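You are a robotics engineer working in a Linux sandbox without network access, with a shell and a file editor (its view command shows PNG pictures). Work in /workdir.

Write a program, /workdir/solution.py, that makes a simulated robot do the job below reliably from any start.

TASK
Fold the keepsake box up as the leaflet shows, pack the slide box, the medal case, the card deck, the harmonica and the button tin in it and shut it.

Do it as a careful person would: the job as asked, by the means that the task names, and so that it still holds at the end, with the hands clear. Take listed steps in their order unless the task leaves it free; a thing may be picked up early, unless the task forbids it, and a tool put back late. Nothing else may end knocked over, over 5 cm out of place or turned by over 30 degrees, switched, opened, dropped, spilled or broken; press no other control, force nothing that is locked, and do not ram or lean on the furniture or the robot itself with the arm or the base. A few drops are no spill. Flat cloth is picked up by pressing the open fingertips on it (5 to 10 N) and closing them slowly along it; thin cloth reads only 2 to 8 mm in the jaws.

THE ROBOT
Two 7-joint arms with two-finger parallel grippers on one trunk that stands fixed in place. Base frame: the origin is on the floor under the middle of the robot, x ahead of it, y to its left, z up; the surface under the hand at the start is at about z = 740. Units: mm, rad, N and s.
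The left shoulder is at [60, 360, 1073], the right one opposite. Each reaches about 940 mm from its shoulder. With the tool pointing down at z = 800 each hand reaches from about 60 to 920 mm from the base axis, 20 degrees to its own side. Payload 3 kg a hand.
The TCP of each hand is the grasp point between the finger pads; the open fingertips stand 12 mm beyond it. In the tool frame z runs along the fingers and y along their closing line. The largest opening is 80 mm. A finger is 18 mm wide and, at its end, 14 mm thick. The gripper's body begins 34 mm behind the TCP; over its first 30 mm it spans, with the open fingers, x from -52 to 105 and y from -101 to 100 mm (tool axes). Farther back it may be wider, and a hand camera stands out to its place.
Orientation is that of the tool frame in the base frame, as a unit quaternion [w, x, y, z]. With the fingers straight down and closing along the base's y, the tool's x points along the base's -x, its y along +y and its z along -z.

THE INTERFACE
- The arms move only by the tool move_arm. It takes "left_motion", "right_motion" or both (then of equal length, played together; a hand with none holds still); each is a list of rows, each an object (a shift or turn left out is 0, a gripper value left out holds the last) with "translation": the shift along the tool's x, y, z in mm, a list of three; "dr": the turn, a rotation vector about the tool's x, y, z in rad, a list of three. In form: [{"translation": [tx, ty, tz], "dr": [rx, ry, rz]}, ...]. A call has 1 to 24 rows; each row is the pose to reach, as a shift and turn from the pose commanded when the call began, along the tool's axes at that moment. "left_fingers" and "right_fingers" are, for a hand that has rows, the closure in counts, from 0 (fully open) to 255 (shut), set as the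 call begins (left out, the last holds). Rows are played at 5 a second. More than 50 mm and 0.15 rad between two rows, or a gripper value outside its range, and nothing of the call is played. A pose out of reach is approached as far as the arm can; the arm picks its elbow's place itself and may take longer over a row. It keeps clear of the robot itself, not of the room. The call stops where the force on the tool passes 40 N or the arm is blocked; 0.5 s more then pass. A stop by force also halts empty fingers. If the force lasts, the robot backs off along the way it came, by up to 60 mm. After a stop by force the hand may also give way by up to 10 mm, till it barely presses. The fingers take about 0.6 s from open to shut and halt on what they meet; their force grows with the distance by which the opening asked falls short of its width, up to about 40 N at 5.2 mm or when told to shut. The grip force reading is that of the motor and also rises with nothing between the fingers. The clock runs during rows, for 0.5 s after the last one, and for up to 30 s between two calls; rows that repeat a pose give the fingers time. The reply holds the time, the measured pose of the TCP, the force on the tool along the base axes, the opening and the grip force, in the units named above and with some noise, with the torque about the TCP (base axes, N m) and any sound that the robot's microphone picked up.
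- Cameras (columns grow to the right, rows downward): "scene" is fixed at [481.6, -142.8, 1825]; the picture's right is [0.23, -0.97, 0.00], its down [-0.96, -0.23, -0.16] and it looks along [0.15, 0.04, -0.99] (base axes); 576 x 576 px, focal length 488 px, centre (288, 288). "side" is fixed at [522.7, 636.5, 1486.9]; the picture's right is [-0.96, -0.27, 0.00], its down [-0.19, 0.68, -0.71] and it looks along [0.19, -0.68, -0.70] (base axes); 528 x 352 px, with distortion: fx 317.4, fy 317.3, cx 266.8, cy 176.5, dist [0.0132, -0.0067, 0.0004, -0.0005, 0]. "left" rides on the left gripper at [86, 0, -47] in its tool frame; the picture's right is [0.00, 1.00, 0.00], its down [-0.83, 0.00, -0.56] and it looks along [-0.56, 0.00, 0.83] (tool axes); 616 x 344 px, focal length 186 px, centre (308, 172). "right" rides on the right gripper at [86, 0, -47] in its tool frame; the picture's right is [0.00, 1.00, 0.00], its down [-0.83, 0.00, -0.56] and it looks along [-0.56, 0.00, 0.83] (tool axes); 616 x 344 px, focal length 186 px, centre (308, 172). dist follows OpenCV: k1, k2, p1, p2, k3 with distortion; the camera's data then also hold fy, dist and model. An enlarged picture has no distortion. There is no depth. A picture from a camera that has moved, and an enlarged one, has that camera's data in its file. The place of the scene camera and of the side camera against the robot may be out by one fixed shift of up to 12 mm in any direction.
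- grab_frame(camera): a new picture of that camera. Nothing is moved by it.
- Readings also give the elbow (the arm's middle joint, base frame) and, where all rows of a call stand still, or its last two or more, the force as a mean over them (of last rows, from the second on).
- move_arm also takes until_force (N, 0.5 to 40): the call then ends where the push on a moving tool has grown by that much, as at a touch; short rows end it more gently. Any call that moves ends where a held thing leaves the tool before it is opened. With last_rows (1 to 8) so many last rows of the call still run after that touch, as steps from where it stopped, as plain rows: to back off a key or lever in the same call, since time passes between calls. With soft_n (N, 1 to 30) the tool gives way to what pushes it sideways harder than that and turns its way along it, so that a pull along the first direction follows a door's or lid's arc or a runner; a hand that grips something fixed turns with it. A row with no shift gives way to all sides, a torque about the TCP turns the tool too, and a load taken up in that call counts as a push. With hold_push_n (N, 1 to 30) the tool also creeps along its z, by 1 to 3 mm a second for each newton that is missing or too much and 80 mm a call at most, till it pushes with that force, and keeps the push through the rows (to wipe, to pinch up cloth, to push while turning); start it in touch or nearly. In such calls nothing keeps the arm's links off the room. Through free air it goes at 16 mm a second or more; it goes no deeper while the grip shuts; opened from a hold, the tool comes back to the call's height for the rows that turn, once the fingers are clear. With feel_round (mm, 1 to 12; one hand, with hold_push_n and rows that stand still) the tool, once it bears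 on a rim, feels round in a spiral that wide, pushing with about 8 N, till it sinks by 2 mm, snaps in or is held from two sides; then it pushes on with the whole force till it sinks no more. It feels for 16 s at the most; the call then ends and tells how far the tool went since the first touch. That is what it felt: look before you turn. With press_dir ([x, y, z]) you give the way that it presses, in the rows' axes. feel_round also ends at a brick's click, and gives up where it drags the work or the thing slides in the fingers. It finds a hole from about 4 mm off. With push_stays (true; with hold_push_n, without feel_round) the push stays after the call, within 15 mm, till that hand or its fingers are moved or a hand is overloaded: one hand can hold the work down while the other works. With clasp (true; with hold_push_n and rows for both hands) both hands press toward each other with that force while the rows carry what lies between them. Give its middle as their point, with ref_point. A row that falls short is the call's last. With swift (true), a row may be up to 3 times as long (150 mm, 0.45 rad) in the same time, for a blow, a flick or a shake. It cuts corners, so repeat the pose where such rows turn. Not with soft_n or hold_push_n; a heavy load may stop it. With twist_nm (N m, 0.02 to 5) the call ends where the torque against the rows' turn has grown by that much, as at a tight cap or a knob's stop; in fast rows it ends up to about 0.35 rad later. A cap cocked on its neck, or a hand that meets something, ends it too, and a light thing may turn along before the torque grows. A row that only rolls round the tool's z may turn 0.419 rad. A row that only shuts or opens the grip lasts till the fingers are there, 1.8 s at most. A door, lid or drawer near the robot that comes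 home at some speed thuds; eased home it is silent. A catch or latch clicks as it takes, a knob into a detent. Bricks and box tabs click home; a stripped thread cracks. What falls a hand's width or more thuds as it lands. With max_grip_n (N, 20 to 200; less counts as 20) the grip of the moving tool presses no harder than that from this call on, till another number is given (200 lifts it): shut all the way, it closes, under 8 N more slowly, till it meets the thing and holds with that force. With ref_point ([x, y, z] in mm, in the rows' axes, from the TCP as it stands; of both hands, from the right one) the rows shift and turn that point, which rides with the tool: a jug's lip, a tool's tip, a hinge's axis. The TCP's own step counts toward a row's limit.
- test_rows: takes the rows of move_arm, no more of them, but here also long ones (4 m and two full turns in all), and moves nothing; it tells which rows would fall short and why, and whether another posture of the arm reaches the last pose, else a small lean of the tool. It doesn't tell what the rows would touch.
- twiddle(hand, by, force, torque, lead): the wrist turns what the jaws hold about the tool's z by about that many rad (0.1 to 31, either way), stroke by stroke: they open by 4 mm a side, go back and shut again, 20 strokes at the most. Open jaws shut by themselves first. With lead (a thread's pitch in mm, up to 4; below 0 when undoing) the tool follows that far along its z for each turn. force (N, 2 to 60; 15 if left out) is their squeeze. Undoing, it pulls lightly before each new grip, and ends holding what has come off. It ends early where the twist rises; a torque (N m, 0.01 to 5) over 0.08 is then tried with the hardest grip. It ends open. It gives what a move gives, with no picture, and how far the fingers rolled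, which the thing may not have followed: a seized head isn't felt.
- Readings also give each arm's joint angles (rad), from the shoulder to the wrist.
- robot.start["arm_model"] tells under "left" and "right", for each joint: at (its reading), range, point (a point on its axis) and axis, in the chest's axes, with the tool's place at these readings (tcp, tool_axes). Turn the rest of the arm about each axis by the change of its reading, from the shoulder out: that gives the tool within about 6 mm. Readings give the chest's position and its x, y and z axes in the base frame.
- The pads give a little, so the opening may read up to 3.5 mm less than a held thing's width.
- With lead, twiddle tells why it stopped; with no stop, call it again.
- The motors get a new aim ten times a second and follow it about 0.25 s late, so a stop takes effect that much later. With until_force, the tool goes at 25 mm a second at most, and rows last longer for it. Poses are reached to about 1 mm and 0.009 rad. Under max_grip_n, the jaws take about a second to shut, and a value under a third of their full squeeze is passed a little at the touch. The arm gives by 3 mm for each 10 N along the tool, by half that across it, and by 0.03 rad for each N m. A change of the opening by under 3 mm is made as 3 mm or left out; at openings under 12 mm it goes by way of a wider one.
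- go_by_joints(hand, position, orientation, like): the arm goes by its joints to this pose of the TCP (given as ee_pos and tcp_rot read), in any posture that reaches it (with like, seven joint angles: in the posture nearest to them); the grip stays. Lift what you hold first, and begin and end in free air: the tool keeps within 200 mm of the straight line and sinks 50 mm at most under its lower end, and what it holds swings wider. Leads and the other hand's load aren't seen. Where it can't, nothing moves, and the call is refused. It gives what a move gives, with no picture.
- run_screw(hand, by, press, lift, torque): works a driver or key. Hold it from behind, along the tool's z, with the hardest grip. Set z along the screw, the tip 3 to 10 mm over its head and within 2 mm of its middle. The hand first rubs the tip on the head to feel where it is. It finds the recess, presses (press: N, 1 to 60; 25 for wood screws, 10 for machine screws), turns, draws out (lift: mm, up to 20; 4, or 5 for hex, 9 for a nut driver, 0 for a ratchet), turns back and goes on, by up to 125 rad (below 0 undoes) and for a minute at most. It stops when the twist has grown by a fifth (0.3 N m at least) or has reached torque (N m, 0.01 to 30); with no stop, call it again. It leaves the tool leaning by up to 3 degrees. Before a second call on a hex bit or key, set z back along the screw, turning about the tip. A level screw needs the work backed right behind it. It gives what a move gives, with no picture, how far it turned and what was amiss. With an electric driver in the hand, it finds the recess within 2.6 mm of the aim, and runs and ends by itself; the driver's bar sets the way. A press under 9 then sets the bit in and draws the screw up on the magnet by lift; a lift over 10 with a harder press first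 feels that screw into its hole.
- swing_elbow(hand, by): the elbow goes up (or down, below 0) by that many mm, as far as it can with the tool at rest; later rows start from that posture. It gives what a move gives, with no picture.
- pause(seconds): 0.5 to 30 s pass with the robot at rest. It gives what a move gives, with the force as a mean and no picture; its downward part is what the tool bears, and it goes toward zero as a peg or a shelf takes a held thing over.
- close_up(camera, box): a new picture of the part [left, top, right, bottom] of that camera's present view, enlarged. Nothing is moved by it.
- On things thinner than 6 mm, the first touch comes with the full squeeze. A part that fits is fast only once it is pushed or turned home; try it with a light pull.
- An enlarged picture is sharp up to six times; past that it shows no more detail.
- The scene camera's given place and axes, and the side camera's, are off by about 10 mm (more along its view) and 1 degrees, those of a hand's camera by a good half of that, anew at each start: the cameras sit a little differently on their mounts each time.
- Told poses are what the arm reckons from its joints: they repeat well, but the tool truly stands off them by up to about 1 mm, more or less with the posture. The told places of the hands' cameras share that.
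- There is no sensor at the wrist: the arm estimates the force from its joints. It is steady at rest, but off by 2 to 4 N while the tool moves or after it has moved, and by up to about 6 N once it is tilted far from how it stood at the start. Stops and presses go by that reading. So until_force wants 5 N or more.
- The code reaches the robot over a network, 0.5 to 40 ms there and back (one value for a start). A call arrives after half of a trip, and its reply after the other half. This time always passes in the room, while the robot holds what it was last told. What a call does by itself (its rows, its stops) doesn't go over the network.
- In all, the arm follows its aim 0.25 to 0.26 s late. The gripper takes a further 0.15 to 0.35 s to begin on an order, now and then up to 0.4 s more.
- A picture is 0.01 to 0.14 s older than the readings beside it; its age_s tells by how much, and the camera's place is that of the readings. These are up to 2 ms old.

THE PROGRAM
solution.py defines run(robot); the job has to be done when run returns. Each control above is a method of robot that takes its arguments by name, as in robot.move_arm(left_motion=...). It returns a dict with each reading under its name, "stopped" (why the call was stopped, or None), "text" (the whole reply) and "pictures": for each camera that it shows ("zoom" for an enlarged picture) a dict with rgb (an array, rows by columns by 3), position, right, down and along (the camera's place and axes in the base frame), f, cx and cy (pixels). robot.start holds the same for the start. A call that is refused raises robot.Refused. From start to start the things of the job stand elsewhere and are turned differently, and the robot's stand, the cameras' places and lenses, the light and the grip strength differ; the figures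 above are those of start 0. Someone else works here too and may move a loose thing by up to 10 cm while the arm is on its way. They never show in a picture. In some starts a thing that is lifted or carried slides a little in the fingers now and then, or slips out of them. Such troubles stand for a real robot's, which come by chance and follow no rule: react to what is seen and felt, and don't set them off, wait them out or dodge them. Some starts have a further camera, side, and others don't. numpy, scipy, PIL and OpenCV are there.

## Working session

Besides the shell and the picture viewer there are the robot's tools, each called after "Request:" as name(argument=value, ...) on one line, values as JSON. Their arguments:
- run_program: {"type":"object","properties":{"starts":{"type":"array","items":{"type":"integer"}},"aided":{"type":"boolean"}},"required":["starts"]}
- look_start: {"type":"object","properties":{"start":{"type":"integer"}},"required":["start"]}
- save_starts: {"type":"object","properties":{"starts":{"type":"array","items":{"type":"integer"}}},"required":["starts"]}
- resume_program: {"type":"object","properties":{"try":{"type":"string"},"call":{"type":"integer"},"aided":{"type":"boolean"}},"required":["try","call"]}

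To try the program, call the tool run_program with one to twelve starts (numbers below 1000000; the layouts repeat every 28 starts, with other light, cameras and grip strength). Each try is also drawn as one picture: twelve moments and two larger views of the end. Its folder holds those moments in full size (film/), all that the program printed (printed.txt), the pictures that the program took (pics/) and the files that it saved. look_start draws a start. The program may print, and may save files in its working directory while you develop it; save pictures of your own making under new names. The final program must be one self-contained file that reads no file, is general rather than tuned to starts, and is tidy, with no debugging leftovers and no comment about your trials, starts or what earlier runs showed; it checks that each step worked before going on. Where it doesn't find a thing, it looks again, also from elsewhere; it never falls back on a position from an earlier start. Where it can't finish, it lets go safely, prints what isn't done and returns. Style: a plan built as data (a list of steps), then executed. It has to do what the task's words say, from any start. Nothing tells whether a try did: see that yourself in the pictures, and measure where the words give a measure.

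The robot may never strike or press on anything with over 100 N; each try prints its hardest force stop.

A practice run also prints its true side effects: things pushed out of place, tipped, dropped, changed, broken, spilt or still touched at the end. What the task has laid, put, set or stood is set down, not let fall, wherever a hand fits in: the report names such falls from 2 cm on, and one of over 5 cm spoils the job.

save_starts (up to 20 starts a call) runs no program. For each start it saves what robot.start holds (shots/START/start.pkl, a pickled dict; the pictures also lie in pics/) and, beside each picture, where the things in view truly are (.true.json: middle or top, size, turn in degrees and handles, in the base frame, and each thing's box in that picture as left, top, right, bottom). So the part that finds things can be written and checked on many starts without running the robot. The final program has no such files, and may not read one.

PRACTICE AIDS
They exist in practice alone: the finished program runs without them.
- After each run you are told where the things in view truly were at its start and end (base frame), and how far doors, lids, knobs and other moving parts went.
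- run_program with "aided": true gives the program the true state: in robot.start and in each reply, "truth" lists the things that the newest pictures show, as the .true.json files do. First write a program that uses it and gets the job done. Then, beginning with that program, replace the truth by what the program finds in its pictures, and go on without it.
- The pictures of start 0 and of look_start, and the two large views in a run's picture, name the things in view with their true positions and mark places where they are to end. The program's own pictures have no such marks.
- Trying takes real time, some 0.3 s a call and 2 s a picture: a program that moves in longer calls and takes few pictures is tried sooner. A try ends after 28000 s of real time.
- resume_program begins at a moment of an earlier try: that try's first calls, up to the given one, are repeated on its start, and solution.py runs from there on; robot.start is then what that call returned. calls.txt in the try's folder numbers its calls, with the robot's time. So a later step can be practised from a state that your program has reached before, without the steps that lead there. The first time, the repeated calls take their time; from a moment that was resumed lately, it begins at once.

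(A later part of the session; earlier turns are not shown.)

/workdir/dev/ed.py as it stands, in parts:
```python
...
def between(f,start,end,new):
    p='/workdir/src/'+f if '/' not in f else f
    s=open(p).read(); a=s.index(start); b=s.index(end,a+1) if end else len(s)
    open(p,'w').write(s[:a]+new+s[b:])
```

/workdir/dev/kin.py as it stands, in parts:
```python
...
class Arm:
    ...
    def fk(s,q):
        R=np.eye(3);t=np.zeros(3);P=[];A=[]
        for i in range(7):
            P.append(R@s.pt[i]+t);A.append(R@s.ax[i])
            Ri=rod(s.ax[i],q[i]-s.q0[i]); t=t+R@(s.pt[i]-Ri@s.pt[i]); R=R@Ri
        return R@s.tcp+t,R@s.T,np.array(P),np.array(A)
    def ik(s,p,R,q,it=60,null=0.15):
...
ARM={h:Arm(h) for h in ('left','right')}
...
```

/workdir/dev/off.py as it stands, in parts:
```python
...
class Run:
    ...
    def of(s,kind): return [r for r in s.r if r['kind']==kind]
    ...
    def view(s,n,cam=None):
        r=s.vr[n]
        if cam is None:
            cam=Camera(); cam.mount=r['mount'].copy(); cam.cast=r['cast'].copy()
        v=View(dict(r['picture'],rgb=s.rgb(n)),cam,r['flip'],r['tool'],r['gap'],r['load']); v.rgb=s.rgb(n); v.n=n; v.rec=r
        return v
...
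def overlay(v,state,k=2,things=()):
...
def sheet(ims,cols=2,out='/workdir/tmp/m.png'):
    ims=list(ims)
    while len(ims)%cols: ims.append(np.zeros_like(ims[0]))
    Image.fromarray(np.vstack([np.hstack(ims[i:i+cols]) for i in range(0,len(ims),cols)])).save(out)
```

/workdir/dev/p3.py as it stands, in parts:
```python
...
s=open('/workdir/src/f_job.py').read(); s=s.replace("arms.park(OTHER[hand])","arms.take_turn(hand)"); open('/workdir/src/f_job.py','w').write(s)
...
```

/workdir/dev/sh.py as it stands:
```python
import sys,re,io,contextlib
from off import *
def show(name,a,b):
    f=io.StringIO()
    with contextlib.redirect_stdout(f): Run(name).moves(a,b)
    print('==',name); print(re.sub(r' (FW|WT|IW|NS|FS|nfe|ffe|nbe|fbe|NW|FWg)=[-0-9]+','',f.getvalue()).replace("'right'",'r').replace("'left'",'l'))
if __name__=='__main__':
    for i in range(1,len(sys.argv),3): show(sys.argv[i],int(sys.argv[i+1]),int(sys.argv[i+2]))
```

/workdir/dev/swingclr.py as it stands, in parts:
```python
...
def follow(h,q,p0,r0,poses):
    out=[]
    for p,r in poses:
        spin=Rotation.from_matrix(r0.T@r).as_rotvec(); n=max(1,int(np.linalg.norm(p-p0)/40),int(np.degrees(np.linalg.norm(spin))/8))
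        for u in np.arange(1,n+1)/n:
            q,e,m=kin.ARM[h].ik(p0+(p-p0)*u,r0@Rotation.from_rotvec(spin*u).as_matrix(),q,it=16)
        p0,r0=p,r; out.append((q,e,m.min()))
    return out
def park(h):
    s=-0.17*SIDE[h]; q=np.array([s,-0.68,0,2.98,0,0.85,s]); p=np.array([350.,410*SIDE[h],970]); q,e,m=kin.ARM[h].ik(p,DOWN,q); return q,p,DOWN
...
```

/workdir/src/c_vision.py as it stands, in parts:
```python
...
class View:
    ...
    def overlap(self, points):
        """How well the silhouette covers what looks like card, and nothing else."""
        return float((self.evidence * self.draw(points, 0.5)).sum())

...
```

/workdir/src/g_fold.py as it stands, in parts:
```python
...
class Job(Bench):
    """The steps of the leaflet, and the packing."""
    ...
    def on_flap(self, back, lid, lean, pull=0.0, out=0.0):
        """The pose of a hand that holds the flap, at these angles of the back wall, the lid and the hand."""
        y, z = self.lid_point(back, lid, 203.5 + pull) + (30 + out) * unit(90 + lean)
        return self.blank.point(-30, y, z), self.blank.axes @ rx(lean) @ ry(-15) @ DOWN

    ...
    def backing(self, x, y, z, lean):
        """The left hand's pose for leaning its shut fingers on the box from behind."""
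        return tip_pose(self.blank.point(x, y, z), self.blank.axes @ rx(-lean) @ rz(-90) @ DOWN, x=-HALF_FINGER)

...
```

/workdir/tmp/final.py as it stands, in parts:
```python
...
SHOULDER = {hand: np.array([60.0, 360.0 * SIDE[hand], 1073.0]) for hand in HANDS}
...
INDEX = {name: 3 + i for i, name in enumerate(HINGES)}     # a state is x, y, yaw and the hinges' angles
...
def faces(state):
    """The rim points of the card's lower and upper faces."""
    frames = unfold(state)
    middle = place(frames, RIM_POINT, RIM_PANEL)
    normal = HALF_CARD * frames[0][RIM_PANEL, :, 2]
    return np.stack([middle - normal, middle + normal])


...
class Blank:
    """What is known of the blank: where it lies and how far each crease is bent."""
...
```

```bash
cd /workdir/dev; awk '/STEP 28/{p=1} p' ../runs/100_start68/log.txt | sed -E 's/ (FW|WT|IW|NS|FS|nfe|ffe|nbe|fbe)=[-0-9\/]+//g' | cut -c1-200 | head -20; n=$(grep "STEP 28" ../runs/100_start68/log.txt | sed 's/#//;s/ .*//'); python3 sh.py 100_start68 $((n+6)) $((n+30))
```

```text
#1553 2043s STEP 28 bring the lid down and tuck its flap in (real 3541)
#1573 2072s   measure ok [0.92, 0.82] 0.1s at 622 -217 -0.6 err 1.1 -3.4 0.4 |nannannan BW=81/86 LID=87/82 FL=87/88nan NW=94/94nan FWg=96/95
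#1573 2072s STEP 29 press the lid shut (real 3605)
#1575 2075s   STOP move_arm stopped in row 3 (left hand): the force on the tool changed by as much as was asked; the comman | T 622 -214 0 BW=86 LID=82 FL=88
#1583 2089s   measure ok [0.93, 0.85] 0.2s at 624 -217 -0.4 err 1.5 -3.5 -0.4 | BW=82/nan LID=86/82 FL=87/88nan NW=94/94nannan FWg=95/nan
#1585 2092s   STOP move_arm stopped in row 3 (left hand): the force on the tool changed by as much as was asked; the comman | T 622 -214 0 LID=82 FL=88 NW=94 FWg=95
#1590 2100s   measure ok [0.95, 0.87, 0.95] 0.2s at 624 -217 -0.5 err 1.7 -3.2 -0.5 | BW=83/nan LID=85/82 FL=88/88nan NW=94/94nannan FWg=95/nan
#1592 2102s   STOP move_arm stopped in row 3 (left hand): the force on the tool changed by as much as was asked; the comman | T 623 -215 0 LID=82 FL=88 NW=94 FWg=95
#1597 2110s   measure ok [0.94, 0.85] 0.1s at 624 -218 -0.4 err 0.9 -2.6 -0.4 | BW=83/nan LID=85/82 FL=88/88nan NW=94/94nannan FWg=95/nan
#1597 2110s GAVE UP the lid does not stay shut
#1597 2110s  > let_go
#1599 2116s  < let_go T 623 -215 0 LID=82 FL=88 NW=94
== 100_start68
#1559 l rows14 [655.4 311.6 130.8] F [-2.1 -1.3  1.5] g80.0 gf0 {} T 621 -211 0 BW=90 LID=71 FL=44 
#1560 l rows4 [655.9 285.2 124.7] F [-0.2 -3.7  0.6] g67.0 gf0 {l: 66.8} T 621 -211 0 BW=90 LID=71 FL=44 
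#1561 l rows3 [655.5 285.8 121. ] F [-3.1 -1.9  1.8] g67.0 gf1 {l: 65.3} T 621 -211 0 BW=90 LID=71 FL=44 
#1562 l rows3 [655.5 286.5 118.2] F [-2.   0.3 -0.1] g62.1 gf0 {l: 61.8} T 621 -211 0 BW=90 LID=71 FL=48 
#1563 l rows3 [656.1 285.3 115.3] F [-2.6 -1.1  0.9] g57.4 gf1 {l: 56.8} T 621 -211 0 BW=90 LID=73 FL=58 
#1564 l rows3 [656.2 283.7 114.2] F [-2.5  4.6  2.1] g51.8 gf2 {l: 51.5} T 621 -211 0 BW=88 LID=75 FL=71 
#1565 l rows3 [656.6 283.  110.1] F [-3.2  6.5  0.4] g44.5 gf3 {l: 44.2} T 621 -211 0 BW=86 LID=78 FL=88 
#1566 l rows3 [656.4 286.8  97.6] F [-0.1  5.1  0.7] g44.5 gf3 {l: 44.9} T 621 -212 0 BW=86 LID=81 FL=89 
#1567 l rows2 [656.4 288.3  91.5] F [-4.6  3.3 10.6] g47.7 gf2 {l: 46.4} T 621 -212 0 BW=86 LID=82 FL=88 
#1568 l rows2 [656.5 288.8  90.5] F [-6.3  0.9 19.9] g48.6 gf5 {l: 48.3} T 621 -212 0 BW=86 LID=82 FL=88 
#1569 l rows3 [656.3 291.3  88.1] F [-5.2 -2.6 20.1] g57.6 gf4 {l: 56.2} T 621 -212 0 BW=86 LID=82 FL=88 
#1570 l rows3 [655.6 293.1 190.4] F [-2.2  0.  -0.5] g56.6 gf0 {} T 621 -214 -1 BW=86 LID=82 FL=88 
#1571 l rows4 [501.7 307.6 181. ] F [-1.9 -1.7 -0.5] g79.5 gf0 {l: 80.0} T 621 -214 -1 BW=86 LID=82 FL=88 
#1574 l rows5 [622.  277.6 102.7] F [-7.2 -0.3 18.7] g0.0 gf30 {l: 0.0} T 621 -214 -1 BW=86 LID=82 FL=88 
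#1575 l rows7 [622.3 277.6 103.7] F [-4.9  0.3 11.7] g0.0 gf30 {'until_force': 14} T 622 -214 0 BW=86 LID=82 FL=88 STOP
#1577 l rows2 [622.6 278.4 161.5] F [ 0.3 -0.4 -0.1] g0.0 gf30 {} T 622 -214 0 BW=86 LID=82 FL=88 
#1578 r rows2 [653.6  30.   45.7] F [ 1.9  0.1 -0.9] g0.0 gf32 {} T 622 -214 0 BW=86 LID=82 FL=88 
#1579 r rows3 [654.   30.7 131. ] F [ 0.6 -1.4 -0.7] g0.0 gf33 {} T 622 -214 0 BW=86 LID=82 FL=88 
#1580 r rows0 [ 349.5 -410.   229.8] F [2.9 0.5 0.3] g0.0 gf32 {'joints': 1} T 622 -214 0 LID=82 FL=88 
#1581 l rows4 [500.3 310.6 181.7] F [-2.6 -1.3 -2. ] g79.5 gf0 {l: 80.0} T 622 -214 0 LID=82 FL=88 
```

```bash
cd /workdir/dev; python3 -c "
from off import *
ims=[]
for name,n in (('100_start60',1238),('100_start59',1300),('100_start68',1573),('100_start59',1310)):
    R=Run(name); m=[r for r in R.of('measure') if r['n']==n][0]
    ims.append(overlay(R.view(m['views'][0]),m['state'],k=1))
sheet(ims)
"
```

```text
(no output)
```

View /workdir/tmp/m.png

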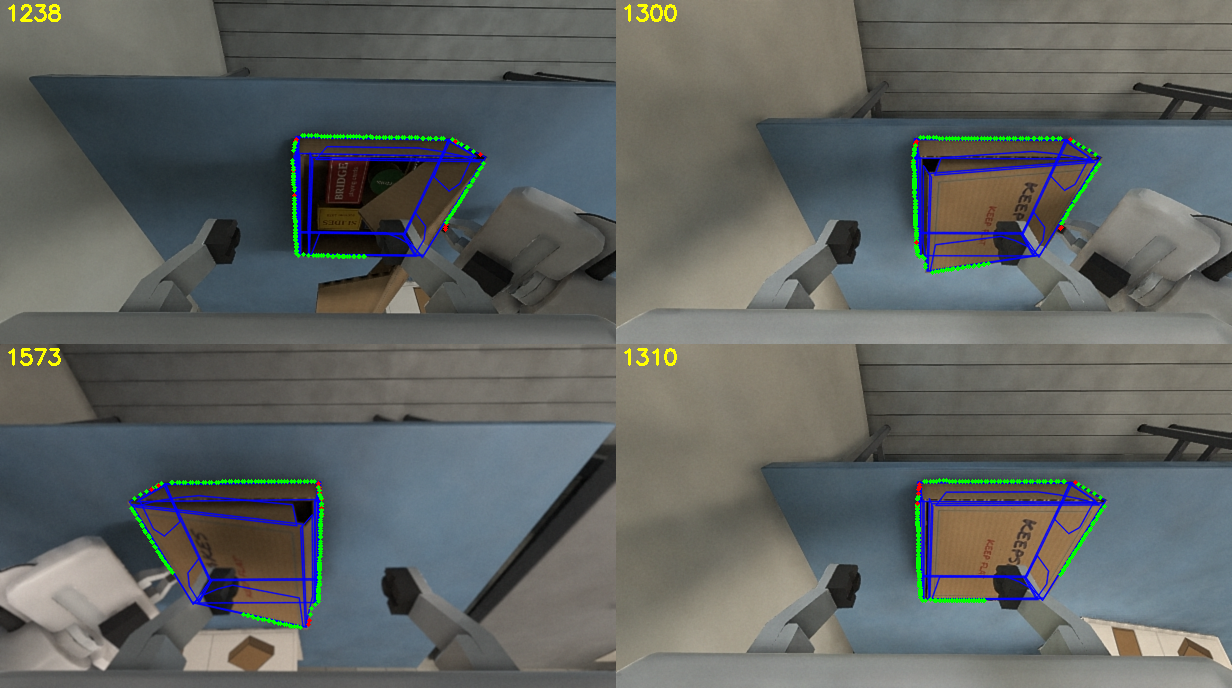

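```bash
cd /workdir/dev; python3 sh.py 100_start66 1381 1386 100_start57 1364 1372; awk '/STEP 21/{p=1} /STEP 27/{p=0} p' ../runs/100_start57/log.txt | grep -E "STEP|STOP| > (slide|seek|put_down|let_go)|measure" | sed -E 's/ (FW|WT|IW|NS|FS|nfe|ffe|nbe|fbe|NW|FWg)=[-0-9\/na]+//g' | cut -c1-170; grep -m1 " edge " ../runs/100_start57/log.txt; python3 -c "
from off import *
R=Run('100_start57')
for r in R.of('move'):
    if 1366<r['n']<1370: print(r['n'],np.array(r['q']['right']).round(2).tolist(), r['pos'])
"; grep -E "^#136[6-9]" ../runs/100_start57/log.txt | cut -c1-330
```

```text
== 100_start66
#1381 r rows4 [ 503.2 -310.3  182.1] F [0.6 0.2 0.9] g80.0 gf0 {r: 80.0} T 619 -218 -1 BW=79 LID=55 FL=50 
#1384 r rows2 [ 503.2 -310.   230.3] F [0.7 1.4 1.4] g80.0 gf0 {} T 619 -218 -1 BW=78 LID=55 FL=50 
#1385 r rows24 [ 654.8 -268.3  214.5] F [ 0.7 -1.6  3.3] g79.5 gf0 {} T 708 -220 2 BW=65 LID=59 FL=124 STOP
#1386 r rows4 [ 654.7 -268.   214.5] F [-0.6 -0.9  3.8] g79.5 gf0 {'max_grip_n': 200, r: 80.0} T 708 -220 2 BW=65 LID=59 FL=124 

== 100_start57
#1364 r rows8 [ 455.5 -148.1  272.3] F [-0.7 -0.9 -1.8] g50.2 gf0 {r: 49.9} T 658 -205 0 BW=3 
#1367 r rows13 [621.4 188.4 106.1] F [-0.8 -0.9  0.5] g50.2 gf0 {} T 658 -205 0 BW=3 LID=-2 FL=47 
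#1368 l rows4 [350.2 410.2 230. ] F [ 0.8 -1.4 -1.2] g79.6 gf0 {'max_grip_n': 200, l: 80.0} T 658 -205 0 BW=3 LID=-2 FL=47 
#1369 r rows4 [621.7 188.  105.8] F [-1.1 -0.3 -0.4] g80.0 gf0 {'max_grip_n': 200, r: 80.0} T 658 -205 0 BW=3 LID=-2 FL=47 
#1370 r rows1 [621.8 187.3 128.9] F [-1.8  0.6 -1.9] g80.0 gf0 {} T 658 -205 0 BW=3 LID=-2 FL=47 
#1371 r rows0 [ 349.9 -410.8  230. ] F [-2.   0.3 -2.1] g80.0 gf0 {'joints': 1} T 658 -205 0 FL=47 
#1372 r rows8 [ 457.5 -147.4  271.5] F [-2.   0.4 -0.8] g49.9 gf0 {r: 49.9} T 658 -205 0 BW=3 

#1209 1593s STEP 21 pack the slide box (real 2808)
#1212 1597s  > slide left slide box [806.8, 356.3]
#1235 1628s   measure ok [0.03, 0.86, 0.86] 0.4s at 671 -7 11.9 err -0.5 -0.4 -0.1 | BW=2/nan FL=51/nan
#1241 1637s   measure ok [0.99] 0.1s at 672 -8 12.3 err 0.4 -1.1 0.3 | BW=2/nan FL=51/nan
#1249 1647s STEP 22 pack the medal case (real 2884)
#1263 1666s   measure ok [0.96] 0.1s at 672 -7 12.0 err -0.3 0.0 0.0 | BW=2/3 FL=51/nan
#1271 1676s STEP 23 pack the card deck (real 2927)
#1276 1685s  > slide right card deck [800.3, -262.8]
#1299 1714s   measure ok [0.83, 0.84, 0.84] 0.3s at 672 -7 12.2 err -0.2 0.1 0.2 | BW=2/nan FL=51/nan
#1307 1724s STEP 24 pack the harmonica (real 2991)
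#1321 1740s   measure ok [0.93] 0.1s at 672 -6 12.0 err -0.2 0.5 0.0 | BW=2/3 FL=51/nan
#1329 1750s STEP 25 pack the button tin (real 3033)
#1343 1770s   measure ok [0.96] 0.1s at 671 -8 12.2 err -0.9 -1.0 0.2 | BW=2/3 FL=51/nan
#1351 1780s STEP 26 draw the box along (real 3075)
#1354 1784s   measure ok [0.92] 0.0s at 670 -7 12.1 err -1.8 0.1 0.1 | BW=2/nan FL=51/nan
#1363 1798s   measure ok [0.9] 0.0s at 656 -207 0.0 err -2.1 -1.7 0.0 | BW=2/nan FL=51/nan
#52 64s   edge 545.0 work [0. 0. 0.]
1367 [0.92, 1.35, -0.12, 0.48, -0.34, 1.45, 0.89] [621.4, 188.4, 846.1]
1368 [0.92, 1.35, -0.12, 0.48, -0.34, 1.45, 0.88] [350.2, 410.2, 970.0]
1369 [0.92, 1.35, -0.12, 0.48, -0.34, 1.45, 0.88] [621.7, 188.0, 845.8]
#1366 1802s   measure ok [0.99, 0.7] 0.2s at 658 -208 0.3 err -0.4 -2.6 0.3 | FW=92/89 WT=93/88 IW=90/91 BW=5/3 LID=-3/nan FL=50/nan NS=91/91 nfe=87/90 nbe=87/81 NW=94/95 FS=91/nan ffe=87/nan fbe=85/86 FWg=95/nan
#1367 1805s   extra {'right hand out of reach, approached as far as the arm can': 'row 11 (row 11: the arm is stretched; short by 7.0 mm and 0.0 rad)'}
#1367 1805s  > let_go
```

```bash
cd /workdir; cat dev/kin.py | head -90; cat dev/swingclr.py | head -50; cat dev/remeasure.py; cat dev/trace.py
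```

```text
import numpy as np,pickle
from scipy.spatial.transform import Rotation as Rot
np.set_printoptions(precision=2,suppress=True,linewidth=160)
def rz(a): return Rot.from_euler('z',a,degrees=True).as_matrix()
def rv(axis,a):
    axis=np.array(axis,float); return Rot.from_rotvec(axis/np.linalg.norm(axis)*np.radians(a)).as_matrix()
DOWN=np.diag([-1.,1.,-1.])
M=pickle.load(open('/workdir/shots/0/start.pkl','rb'))['arm_model']
def rod(a,t):
    K=np.array([[0,-a[2],a[1]],[a[2],0,-a[0]],[-a[1],a[0],0]]); return np.eye(3)+np.sin(t)*K+(1-np.cos(t))*K@K
class Arm:
    def __init__(s,h):
        m=M[h]; s.q0=np.array(m['at']); s.lim=np.array(m['range']); s.pt=np.array(m['point'])+[0,0,1073]; s.ax=np.array(m['axis']); s.ax/=np.linalg.norm(s.ax,axis=1)[:,None]
        s.tcp=np.array(m['tcp'])+[0,0,1073]; s.T=np.array(m['tool_axes']).T; s.h=h
    def fk(s,q):
        R=np.eye(3);t=np.zeros(3);P=[];A=[]
        for i in range(7):
            P.append(R@s.pt[i]+t);A.append(R@s.ax[i])
            Ri=rod(s.ax[i],q[i]-s.q0[i]); t=t+R@(s.pt[i]-Ri@s.pt[i]); R=R@Ri
        return R@s.tcp+t,R@s.T,np.array(P),np.array(A)
    def ik(s,p,R,q,it=60,null=0.15):
        q=np.array(q,float); mid=s.lim.mean(1); half=(s.lim[:,1]-s.lim[:,0])/2
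        for k in range(it):
            t,T,P,A=s.fk(q)
            e=np.r_[(p-t)/300,Rot.from_matrix(R@T.T).as_rotvec()]
            J=np.vstack([np.cross(A,t-P).T/300,A.T])
            Ji=J.T@np.linalg.inv(J@J.T+1e-3*np.eye(6))
            g=-((q-mid)/half)**5*(null if k<it-12 else 0)*3
            dq=Ji@e+(np.eye(7)-Ji@J)@g
            dq*=min(1,0.4/max(abs(dq).max(),1e-9))
            q=np.clip(q+dq,s.lim[:,0],s.lim[:,1])
        t,T,P,A=s.fk(q)
        err=np.linalg.norm(p-t)+300*Rot.from_matrix(R@T.T).magnitude()
        return q,err,np.minimum(q-s.lim[:,0],s.lim[:,1]-q)
    def spheres(s,q):
        t,T,P,A=s.fk(q); S=[]
        def cap(a,b,r):
            for u in np.linspace(0,1,max(2,int(np.linalg.norm(b-a)/30))): S.append(np.r_[a+(b-a)*u,r])
        cap(P[1],P[2],65);cap(P[3]-A[3]*50,P[3]+A[3]*50,65)
        e=P[4]-A[4]*np.sign(A[4]@(P[4]-P[3]))*384
        cap(e,P[4],62); cap(P[5]-A[5]*70,P[5]+A[5]*70,55)
        cap(t-T[:,2]*260,t-T[:,2]*130,52)
        for z in (-55,-75): cap(t+T@[0,-75,z],t+T@[0,75,z],30)
        cap(t+T@[90,0,-50],t+T@[20,0,-95],20);cap(t+T@[-38,0,-55],t+T@[-38,0,-85],18)
        return np.array(S)
ARM={h:Arm(h) for h in ('left','right')}
def clearance(ql,qr):
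    a=ARM['left'].spheres(ql);b=ARM['right'].spheres(qr)
    D=np.linalg.norm(a[:,None,:3]-b[None,:,:3],axis=2)-a[:,None,3]-b[None,:,3]
    i,j=np.unravel_index(D.argmin(),D.shape); return D.min(),a[i,:3],b[j,:3]
if __name__=='__main__':
    for h,q,p in (('left',[0.634, 0.73, 0.12, 1.51, -0.103, 0.906, 0.979],[591.4, -115.5, 875.8]),('right',[-0.159, 1.326, 0.935, 0.766, -0.929, 1.346, 0.248],[839.1, -197.5, 856.7])):
        print(ARM[h].fk(q)[0],p)
    print(clearance([0.634, 0.73, 0.12, 1.51, -0.103, 0.906, 0.979],[-0.159, 1.326, 0.935, 0.766, -0.929, 1.346, 0.248]))
    A=ARM['right']
    # min joint margin (deg) for right arm, tilt about y (outward +) and tilt about x (lean to the right +)
    for y in (-250,-100,50):
      for x in (470,620,780):
        print('pos',x,y)
        for tx in (0,25,45):
            row=[]
            for ty in (-60,-45,-30,-15,0,15,30,45,60):
                R=rv([1,0,0],tx)@rv([0,1,0],-ty)@DOWN
                q,e,m=A.ik(np.array([x,y,760.]),R,A.q0)
                row.append('  x ' if e>3 else f'{np.degrees(m[:6].min()):3.0f}{"abcdefg"[m[:6].argmin()]}')
            print('  lean',tx,' '.join(row))
import sys; sys.path.insert(0,'/workdir/dev')
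import kin,glob,numpy as np,itertools
G={}
exec(''.join(open(f).read() for f in sorted(glob.glob('/workdir/src/[a-z]_*.py'))),G); globals().update({k:v for k,v in G.items() if not k.startswith('__')})
def follow(h,q,p0,r0,poses):
    out=[]
    for p,r in poses:
        spin=Rotation.from_matrix(r0.T@r).as_rotvec(); n=max(1,int(np.linalg.norm(p-p0)/40),int(np.degrees(np.linalg.norm(spin))/8))
        for u in np.arange(1,n+1)/n:
            q,e,m=kin.ARM[h].ik(p0+(p-p0)*u,r0@Rotation.from_rotvec(spin*u).as_matrix(),q,it=16)
        p0,r0=p,r; out.append((q,e,m.min()))
    return out
def park(h):
    s=-0.17*SIDE[h]; q=np.array([s,-0.68,0,2.98,0,0.85,s]); p=np.array([350.,410*SIDE[h],970]); q,e,m=kin.ARM[h].ik(p,DOWN,q); return q,p,DOWN
def trial(cx,cy,hx,hlean,hry,gx,gry,back,lean,hrz=90):
    b=Blank(); b.state[:3]=cx,cy,0
    R=ry(hry)@rx(hlean)@rz(hrz)@DOWN
    ps=[tip_pose(b.point(hx,-103.2,z),R,x=HALF_FINGER) for z in (115,54)]
    qr,er,mr=follow('right',*park('right'),ps)[-1]
    def on(back,lean):
        y,z=np.array([106.5,1.5])+(51.1+207.5)*unit(back)+30*unit(90+lean)
        return b.point(gx,y,z),rx(lean)@ry(gry)@DOWN
    L=follow('left',*park('left'),[on(back*u,-17+(lean+17)*u) for u in np.linspace(0,1,7)])
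    c=[kin.clearance(q,qr) for q,e,m in L]
    i=int(np.argmin([x[0] for x in c]))
    return round(c[i][0]),i,(c[i][1]-b.point(0,0)).round(),(c[i][2]-b.point(0,0)).round(),'err',round(er,1),round(max(e for q,e,m in L),1),'marg',round(np.degrees(mr)),round(np.degrees(min(m for q,e,m in L))),'elb',kin.ARM['right'].fk(qr)[2][3].round(),kin.ARM['left'].fk(L[-1][0])[2][3].round()
if __name__=='__main__':
  for cx in (600,655):
    for a in [(0,25,0,-30,-15,91,38),(0,33,0,-30,-15,91,38),(0,33,0,-30,-15,89,25),(0,33,0,-30,-15,89,15),(50,33,0,-50,-15,89,25),(0,45,0,-30,-15,89,30,-90),(0,45,0,-30,-15,89,38,-90),(0,40,0,-30,-15,89,30,0)]:
        print(cx,a,trial(cx,-30,*a))
"""remeasure.py RUN... : re-fit all recorded measures with the present code; prints the bad ones"""
import sys
from off import *
from multiprocessing import Pool
def one(name):
    r=Run(name); out=[]; E=[]
    steps=[(s['n'],s['number']) for s in r.of('step')]
    for s in r.of('measure'):
        b=Bench.__new__(Bench); b.blank=Blank(); b.blank.state=s['prior'].copy()
        try: views=[r.view(n) for n in s['views']]
        except KeyError: continue
        ok=b.measure(views,s['spans']); e=b.blank.state-s['true']; st=max([k for n,k in steps if n<s['n']],default=0)
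        e[INDEX['wall top']]+=e[INDEX['inner wall']]; e[INDEX['inner wall']]=0
        E.append(np.nan_to_num(abs(e[:3])))
        lim=np.r_[3,4,1.5,[7 if h in (s['spans'] or {}) and 'ear' not in h else 20 for h in HINGES]]
        if not ok or (abs(e)>lim).any(): out.append(f"{name} #{s['n']} step {st} ok={ok} {e[:3]} "+' '.join(f'{h}:{e[INDEX[h]]:.0f}' for h in HINGES if abs(e[INDEX[h]])>lim[INDEX[h]]))
    return '\n'.join(out+[f'{name} n={len(E)} mean {np.mean(E,0).round(2).tolist()}'])
if __name__=='__main__':
    for o in Pool(4).map(one,sys.argv[1:]): print(o)
def TRACE(g):
    return [(g['Pinch'], 'climb sweep'), (g['Bench'], 'hold_down seek look_again slide take lower put_down spare_place is_centred drag'), (g['Job'], 'press_over seat_tabs let_go')]
```

```bash
cd /workdir/dev; cat > lidreach.py <<'E'
from swingclr import *
def margin(h,p,R):
    """how far (mm) the pose could go further away from the shoulder"""
    way=p-SHOULDER[h]; way[2]=0; way/=np.linalg.norm(way)
    last=None
    for d in range(-40,81,8):
        q,e,m=follow(h,*park(h),[(p+way*d,R)])[-1]
        q,e,m=kin.ARM[h].ik(p+way*d,R,q,it=60,null=0)
        if e>2.5: break
        last=d
    return last
j=Job.__new__(Job); j.blank=Blank()
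for cx,cy in ((658,-208),(660,-225),(660,-240),(620,-208)):
    j.blank.state[:3]=cx,cy,0
    print(cx,cy,'take',{(l,o):margin('right',*j.on_flap(4,-3,l,out=o)) for l in (-24,-12) for o in (70,45,0)})
    print('   left',[margin('left',*p) for p in (j.backing(-65,104,112,55),j.backing(30,109.3,40,35))])
    R=follow('right',*park('right'),[j.on_flap(4,-3,-15)]+[j.on_flap(4+84*u,-3+11*min(1,3.5*u),-15+65*u) for u in np.linspace(0,1,8)]+[j.on_flap(88,8,l) for l in (56,62,68)]+[j.on_flap(88,8,64,out=55)])
    print('   swing',[(round(e),round(np.degrees(m)),round(kin.ARM['right'].fk(q)[2][3][1])) for q,e,m in R[-6:]])
E
python3 lidreach.py; grep -h "elbow right" ../runs/100_start*/log.txt | tail -12
```

```text
658 -208 take {(-24, 70): -16, (-24, 45): -8, (-24, 0): 0, (-12, 70): 32, (-12, 45): 32, (-12, 0): 40}
   left [80, 80]
   swing [(0, 51, -325), (0, 48, -343), (0, 48, -348), (0, 48, -354), (0, 48, -360), (0, 47, -365)]
660 -225 take {(-24, 70): 0, (-24, 45): 8, (-24, 0): 16, (-12, 70): 48, (-12, 45): 48, (-12, 0): 48}
   left [80, 72]
   swing [(0, 50, -328), (0, 48, -346), (0, 48, -351), (0, 48, -357), (0, 48, -363), (0, 47, -368)]
660 -240 take {(-24, 70): 8, (-24, 45): 16, (-24, 0): 24, (-12, 70): 56, (-12, 45): 56, (-12, 0): 56}
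   left [80, 64]
   swing [(0, 50, -332), (0, 48, -350), (0, 48, -355), (0, 48, -360), (0, 48, -367), (0, 48, -371)]
620 -208 take {(-24, 70): 8, (-24, 45): 16, (-24, 0): 24, (-12, 70): 56, (-12, 45): 64, (-12, 0): 64}
   left [80, 80]
   swing [(0, 45, -321), (0, 42, -337), (0, 41, -340), (0, 41, -344), (0, 41, -348), (0, 40, -355)]
#1212 1670s   elbow right [206.0, -452.2, 1349.8] -> [159.2, -335.0, 1383.1]
```

```bash
cd /workdir/dev; python3 sh.py 100_start57 1210 1224; grep -E "^#12(0[9]|1[0-9]|2[0-9])" ../runs/100_start57/log.txt | grep sight | cut -c1-150;  awk '/STEP 21/{p=1} /STEP 27/{p=0} p' ../runs/100_start65/log.txt | grep -E "STEP|STOP| [<>] (slide|seek|put_down|let_go)" | grep -v "held thing left" | grep -v "changed by as much" | sed -E 's/ (FW|WT|IW|NS|FS|nfe|ffe|nbe|fbe|NW|FWg)=[-0-9\/na]+//g' | cut -c1-120; echo; awk '/STEP 24/{p=1} /STEP 25/{p=0} p' ../runs/100_start63/log.txt | grep -v "changed by as much" | sed -E 's/ (FW|WT|IW|NS|FS|nfe|ffe|nbe|fbe|NW|FWg)=[-0-9\/na]+//g' | cut -c1-130
```

```text
== 100_start57
#1210 l rows10 [805.9 295.  119.7] F [-0.9  1.4  0.3] g71.8 gf0 {l: 72.2} T 654 -28 -1 BW=3 LID=-2 FL=47 
#1213 l rows8 [919.2 278.   38.3] F [ 1.2 -2.6 -0.1] g0.0 gf25 {l: 0.0} T 654 -28 -1 BW=3 LID=-2 FL=47 
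#1214 l rows3 [918.9 277.8  35.8] F [-0.5 -2.2  0.4] g0.0 gf25 {} T 654 -28 -1 BW=3 LID=-2 FL=47 
#1215 l rows3 [919.  277.7  35.7] F [-0.2 -1.6  4.4] g0.0 gf25 {} T 654 -28 -1 BW=3 LID=-2 FL=47 
#1216 l rows2 [918.6 277.7  35.7] F [ 1.1 -1.7  7.9] g0.0 gf24 {} T 654 -28 -1 BW=3 LID=-2 FL=47 
#1217 l rows2 [918.6 277.7  35.7] F [-2.5 -2.2  9.8] g0.0 gf25 {} T 654 -28 -1 BW=3 LID=-2 FL=47 
#1218 l rows1 [918.5 277.8  35.7] F [ 1.8 -1.7  8.9] g0.0 gf25 {} T 654 -28 -1 BW=3 LID=-2 FL=47 
#1219 l rows17 [808.9 355.3  35.8] F [ 4.1 -2.9 12.1] g0.0 gf26 {} T 672 -7 12 BW=3 LID=-2 FL=47 
#1220 l rows2 [806.1 357.   87.8] F [ 0.5 -0.7  0.6] g0.0 gf25 {} T 672 -7 12 BW=3 LID=-2 FL=47 
#1221 l rows1 [806.3 356.9 104.8] F [ 2.  -1.  -0.3] g0.0 gf26 {} T 672 -7 12 BW=3 LID=-2 FL=47 
#1222 l rows10 [806.8 355.8 110.6] F [ 0.7 -0.9 -0.3] g71.8 gf0 {l: 72.2} T 672 -7 12 BW=3 LID=-2 FL=47 

#1212 1597s   sight slide box ok [916.7 278.   57. ] err [-0.3  0.  -1. ] [0.94]
#1224 1613s   sight slide box ok [804.3 356.2  57. ] err [-0.7  0.2 -1. ] [0.95]
#1057 1408s STEP 21 pack the slide box (real 2428)
#1079 1438s STEP 22 pack the medal case (real 2476)
#1100 1467s  > seek medal case
#1104 1472s  < seek T 632 -36 4 BW=2 LID=-2 FL=51
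#1126 1500s STEP 23 pack the card deck (real 2558)
#1150 1530s STEP 24 pack the harmonica (real 2605)
#1165 1548s  > seek harmonica
#1169 1552s  < seek T 632 -36 4 LID=-2 FL=51
#1191 1576s STEP 25 pack the button tin (real 2664)
#1194 1580s  > slide right button tin [801.9, -434.2]
#1201 1589s  < slide T 632 -36 4 LID=-2 FL=51
#1224 1617s STEP 26 draw the box along (real 2722)

#1125 1524s STEP 24 pack the harmonica (real 2613)
#1128 1527s   sight harmonica ok [ 746.1 -417.4   15. ] err [-0.9  0.6  0. ] [0.99]
#1128 1527s  > take right harmonica
#1131 1532s  < take True T 597 -30 -1 LID=-2 FL=50
#1134 1536s   STOP move_arm stopped in row 6 (right hand): the held thing left the tool; the commanded pose is now the meas | T 59
#1140 1541s   measure ok [0.94] 0.1s at 597 -30 -0.7 err -0.5 -0.5 0.3 | BW=2/3 FL=53/nan
#1140 1541s  > seek harmonica
#1144 1546s   sight harmonica ok [ 683.8 -244.4  -10.5] err [-1.2  0.6  0.5] [0.49]
#1144 1546s  < seek T 597 -30 -1 LID=-2 FL=50
#1147 1549s   sight harmonica ok [ 685.3 -244.8  -11.2] err [ 0.3  0.2 -0.2] [0.89]
#1147 1549s  > take right harmonica
#1150 1555s  < take True T 597 -30 -1
#1158 1561s   measure ok [0.93] 0.0s at 597 -31 -0.7 err -0.2 -0.5 0.3 | BW=2/3 FL=52/nan
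#1158 1561s  > is_centred right harmonica
#1160 1562s  < is_centred False T 597 -30 -1 BW=3
#1161 1564s  > is_centred right harmonica
#1163 1564s  < is_centred False T 597 -30 -1
#1163 1564s  > put_down right harmonica [685.3, -244.8, -11.2]
#1164 1566s  > lower right
#1167 1573s  < lower True T 597 -30 -1
#1169 1574s   sight harmonica ok [ 686.7 -244.3  -10.5] err [2.7 0.7 0.5] [0.91]
#1169 1574s  < put_down T 597 -30 -1
#1172 1576s   sight harmonica ok [ 685.5 -244.2  -10.5] err [1.5 0.8 0.5] [0.9]
#1172 1576s  > take right harmonica
#1175 1582s  < take True T 597 -30 -1
#1183 1588s   measure ok [0.84, 0.84, 0.84] 0.3s at 597 -31 -0.7 err -0.1 -0.8 0.3 | BW=2/3 FL=52/nan
#1183 1588s  > is_centred right harmonica
#1185 1590s  < is_centred False T 597 -30 -1 BW=3
#1186 1591s  > is_centred right harmonica
#1188 1592s  < is_centred False T 597 -30 -1
#1188 1592s  > put_down right harmonica [685.5, -244.2, -10.5]
#1189 1594s  > lower right
#1192 1600s  < lower True T 597 -30 -1
#1194 1601s   sight harmonica ok [ 685.4 -243.1  -10.5] err [1.4 0.9 0.5] [0.9]
#1194 1601s  < put_down T 597 -30 -1
#1197 1604s   sight harmonica ok [ 685.4 -243.3  -10.5] err [1.4 0.7 0.5] [0.9]
#1197 1604s  > take right harmonica
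#1200 1609s  < take True T 597 -30 -1
#1203 1612s   STOP move_arm stopped in row 3 (right hand): the held thing left the tool; the commanded pose is now the meas | T 59
#1209 1617s   measure ok [0.9] 0.0s at 597 -31 -0.7 err -0.1 -0.5 0.3 | BW=2/3 LID=-1/nan FL=52/nan
#1209 1617s  > seek harmonica
#1213 1621s   sight harmonica ok [ 647.9 -187.5  -25.5] err [-0.1  1.5  0.5] [0.64]
#1213 1621s  < seek T 597 -30 -1 FL=50
#1216 1625s   sight harmonica ok [ 654.1 -191.7  -25.5] err [ 6.1 -2.7  0.5] [0.88]
#1216 1625s  > take right harmonica
#1219 1630s  < take True T 597 -30 -1
#1227 1637s   measure ok [0.94] 0.0s at 597 -31 -0.6 err -0.2 -0.8 0.4 | BW=2/3 LID=-1/nan FL=52/nan
#1227 1637s  > is_centred right harmonica
#1229 1638s  < is_centred False T 597 -30 -1 BW=3
#1230 1639s  > is_centred right harmonica
#1232 1640s  < is_centred False T 597 -30 -1
#1232 1640s  > put_down right harmonica [654.1, -191.7, -25.5]
#1233 1642s  > lower right
#1236 1649s  < lower True T 597 -30 -1
#1238 1650s   sight harmonica ok [ 654.1 -190.4  -25.5] err [ 6.1 -2.4 -0.5] [0.91]
#1238 1650s  < put_down T 597 -30 -1
#1241 1653s   sight harmonica ok [ 654.8 -190.5  -25.5] err [ 6.8 -2.5 -0.5] [0.89]
#1241 1653s  > take right harmonica
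#1244 1658s  < take True T 597 -30 -1
#1252 1665s   measure ok [0.93] 0.1s at 597 -31 -0.7 err -0.1 -0.7 0.3 | BW=2/3 LID=-1/nan FL=51/nan
#1253 1666s  > lower right
#1256 1672s  < lower True T 597 -30 -1 BW=3
#1258 1673s   sight harmonica FAILED [562.8  38.7  -0.7] err [ 7.8 -0.3 -0.7] [0.09]
#1258 1673s  > seek harmonica
#1261 1676s   sight harmonica ok [567.1  39.7  -0.8] err [12.1  0.7 -0.8] [0.48]
#1261 1676s  < seek T 597 -30 -1 BW=3
```

```bash
cd /workdir/dev; cat ed.py; python3 -c "
from off import *
for name,n in (('100_start60',1238),('100_start66',1383),('100_start59',1300),('100_start68',1573),('100_start59',1310)):
    R=Run(name); m=[r for r in R.of('measure') if r['n']==n][0]
    v=R.view(m['views'][0]); s=m['prior'].copy(); out=[]
    for a in range(36,101,6):
        s[INDEX['lid']]=a; out.append(round(v.overlap(faces(s))))
    print(name,n,out)
"; python3 remeasure.py $(cd ../runs; ls -d 100_start*) > ../tmp/rm_old.txt; cat ../tmp/rm_old.txt | grep -v "mean" | cut -c1-150 | awk '{print}' | wc -l
```

```text
def sub(f,old,new,count=1):
    p='/workdir/src/'+f if '/' not in f else f
    s=open(p).read()
    assert s.count(old)>=1, ('missing',f,old[:70])
    assert count!=1 or s.count(old)==1, ('ambiguous',f,old[:70])
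    open(p,'w').write(s.replace(old,new))
def between(f,start,end,new):
    p='/workdir/src/'+f if '/' not in f else f
    s=open(p).read(); a=s.index(start); b=s.index(end,a+1) if end else len(s)
    open(p,'w').write(s[:a]+new+s[b:])
100_start60 1238 [1614, 2016, 2371, 2440, 2363, 2266, 2071, 1975, 2143, 2297, 2331]
100_start66 1383 [2904, 3480, 2847, 2016, 1684, 1660, 1862, 2094, 2303, 2486, 2510]
100_start59 1300 [2867, 2984, 2932, 2957, 3046, 3195, 3404, 3610, 3778, 3670, 3640]
100_start68 1573 [3179, 3589, 3805, 3990, 3965, 3912, 3959, 4095, 4095, 3948, 3892]
100_start59 1310 [2686, 2977, 2916, 2749, 2769, 2909, 3106, 3309, 3478, 3620, 3645]
39
```

```bash
cd /workdir; cp -r src src_100; cd dev; python3 - <<'E'
from ed import *
between('f_job.py',"            state, share, _ = max(fits","            if share > 0.88:","""            covers = [sum(view.overlap(faces(fit[0])) for view in views) for fit in fits]
            merits = [share - cost + cover / max(*covers, 1) for (_, share, cost), cover in zip(fits, covers)]
            state, share, _ = fits[np.argmax(merits)]
""")
E
python3 remeasure.py $(cd ../runs; ls -d 100_start*) > ../tmp/rm_new.txt; diff ../tmp/rm_old.txt ../tmp/rm_new.txt | cut -c1-160; grep -v mean ../tmp/rm_new.txt | cut -c5-120
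```

```text
4c4
< 100_start56 n=70 mean [1.24, 1.25, 0.28]
---
> 100_start56 n=70 mean [1.24, 1.26, 0.28]
24c24
< 100_start60 n=69 mean [0.9, 1.77, 0.24]
---
> 100_start60 n=69 mean [0.91, 1.78, 0.24]
start56 #315 step 7 ok=True [-3.1  2.3  0.3] 
start56 #333 step 8 ok=True [-3.2 -0.8  0.3] 
start56 #356 step 8 ok=True [-3.   0.3  0.3] 
start58 #180 step 6 ok=True [-4.5 -3.8 -0.4] 
start58 #841 step 16 ok=True [-3.8 -1.  -1.1] 
start58 #865 step 16 ok=True [-3.  -1.3 -0.8] 
start58 #1208 step 27 ok=True [-0.6 -4.3 -0.1] 
start58 #1228 step 27 ok=True [-1.1 -4.4  0.4] 
start58 #1258 step 29 ok=True [-0.9 -4.6 -0.1] 
start59 #1260 step 27 ok=True [ 0.4 -4.3  0.2] 
start59 #1280 step 27 ok=True [ 0.  -5.   0.3] 
start59 #1300 step 28 ok=True [ 0.9 -4.2 -0.2] 
start59 #1310 step 29 ok=True [ 0.7 -4.4 -0.3] 
start60 #281 step 8 ok=True [-3.2 -2.5 -0.3] 
start60 #291 step 8 ok=True [-3.  -3.4 -0.4] 
start60 #859 step 16 ok=True [-1.3 -4.7 -0.8] 
start60 #1238 step 28 ok=True [-0.7 -3.1 -0.3] lid:43 flap:50
start60 #1249 step 29 ok=True [ 0.8 -2.7  0.5] flap:50
start60 #1252 step 29 ok=True [ 0.6 -4.5  0.5] lid:9 flap:50
start61 #1280 step 29 ok=True [-0.  -0.9  0.2] lid:8
start64 #1231 step 27 ok=True [ 1.  -5.2  0.2] 
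start64 #1251 step 28 ok=True [ 0.3 -4.3 -0.4] 
start64 #1261 step 29 ok=True [ 0.6 -4.2 -0.3] lid:12
start65 #1259 step 27 ok=True [ 0.7 -4.7  0. ] 
start65 #1289 step 29 ok=True [ 1.7 -4.4 -0.3] 
start66 #1383 step 28 ok=True [-0.2 -2.8  0.2] flap:37
start66 #1393 step 28 ok=True [ 0.2 12.2  0.4] back wall:14 lid:-14
start66 #1416 step 28 ok=True [-0.5 -0.5  0.4] back wall:32 lid:-43
start66 #1419 step 28 ok=True [-1.1 -0.4  0.3] back wall:32 lid:-41
start66 #1433 step 28 ok=True [0.2 0.  0. ] flap:-23
start66 #1436 step 28 ok=True [-0.1 -0.5  0.3] flap:-23
start66 #1456 step 28 ok=True [-0.7  0.2  0.2] back wall:29 lid:-50
start66 #1459 step 28 ok=True [-0.3  0.6  0.1] back wall:29 lid:-50
start68 #262 step 7 ok=True [  0.9 -10.   -0.3] 
start68 #369 step 7 ok=True [-0.5 -5.8 -0.3] 
start68 #393 step 7 ok=True [-1.4 -6.2 -0.2] 
start68 #652 step 12 ok=True [1.  4.1 0.2] 
start68 #676 step 12 ok=True [ 1.   9.  -0.3] wall top:-14
start68 #1553 step 27 ok=True [ 0.7 -4.1 -0.2] 
```

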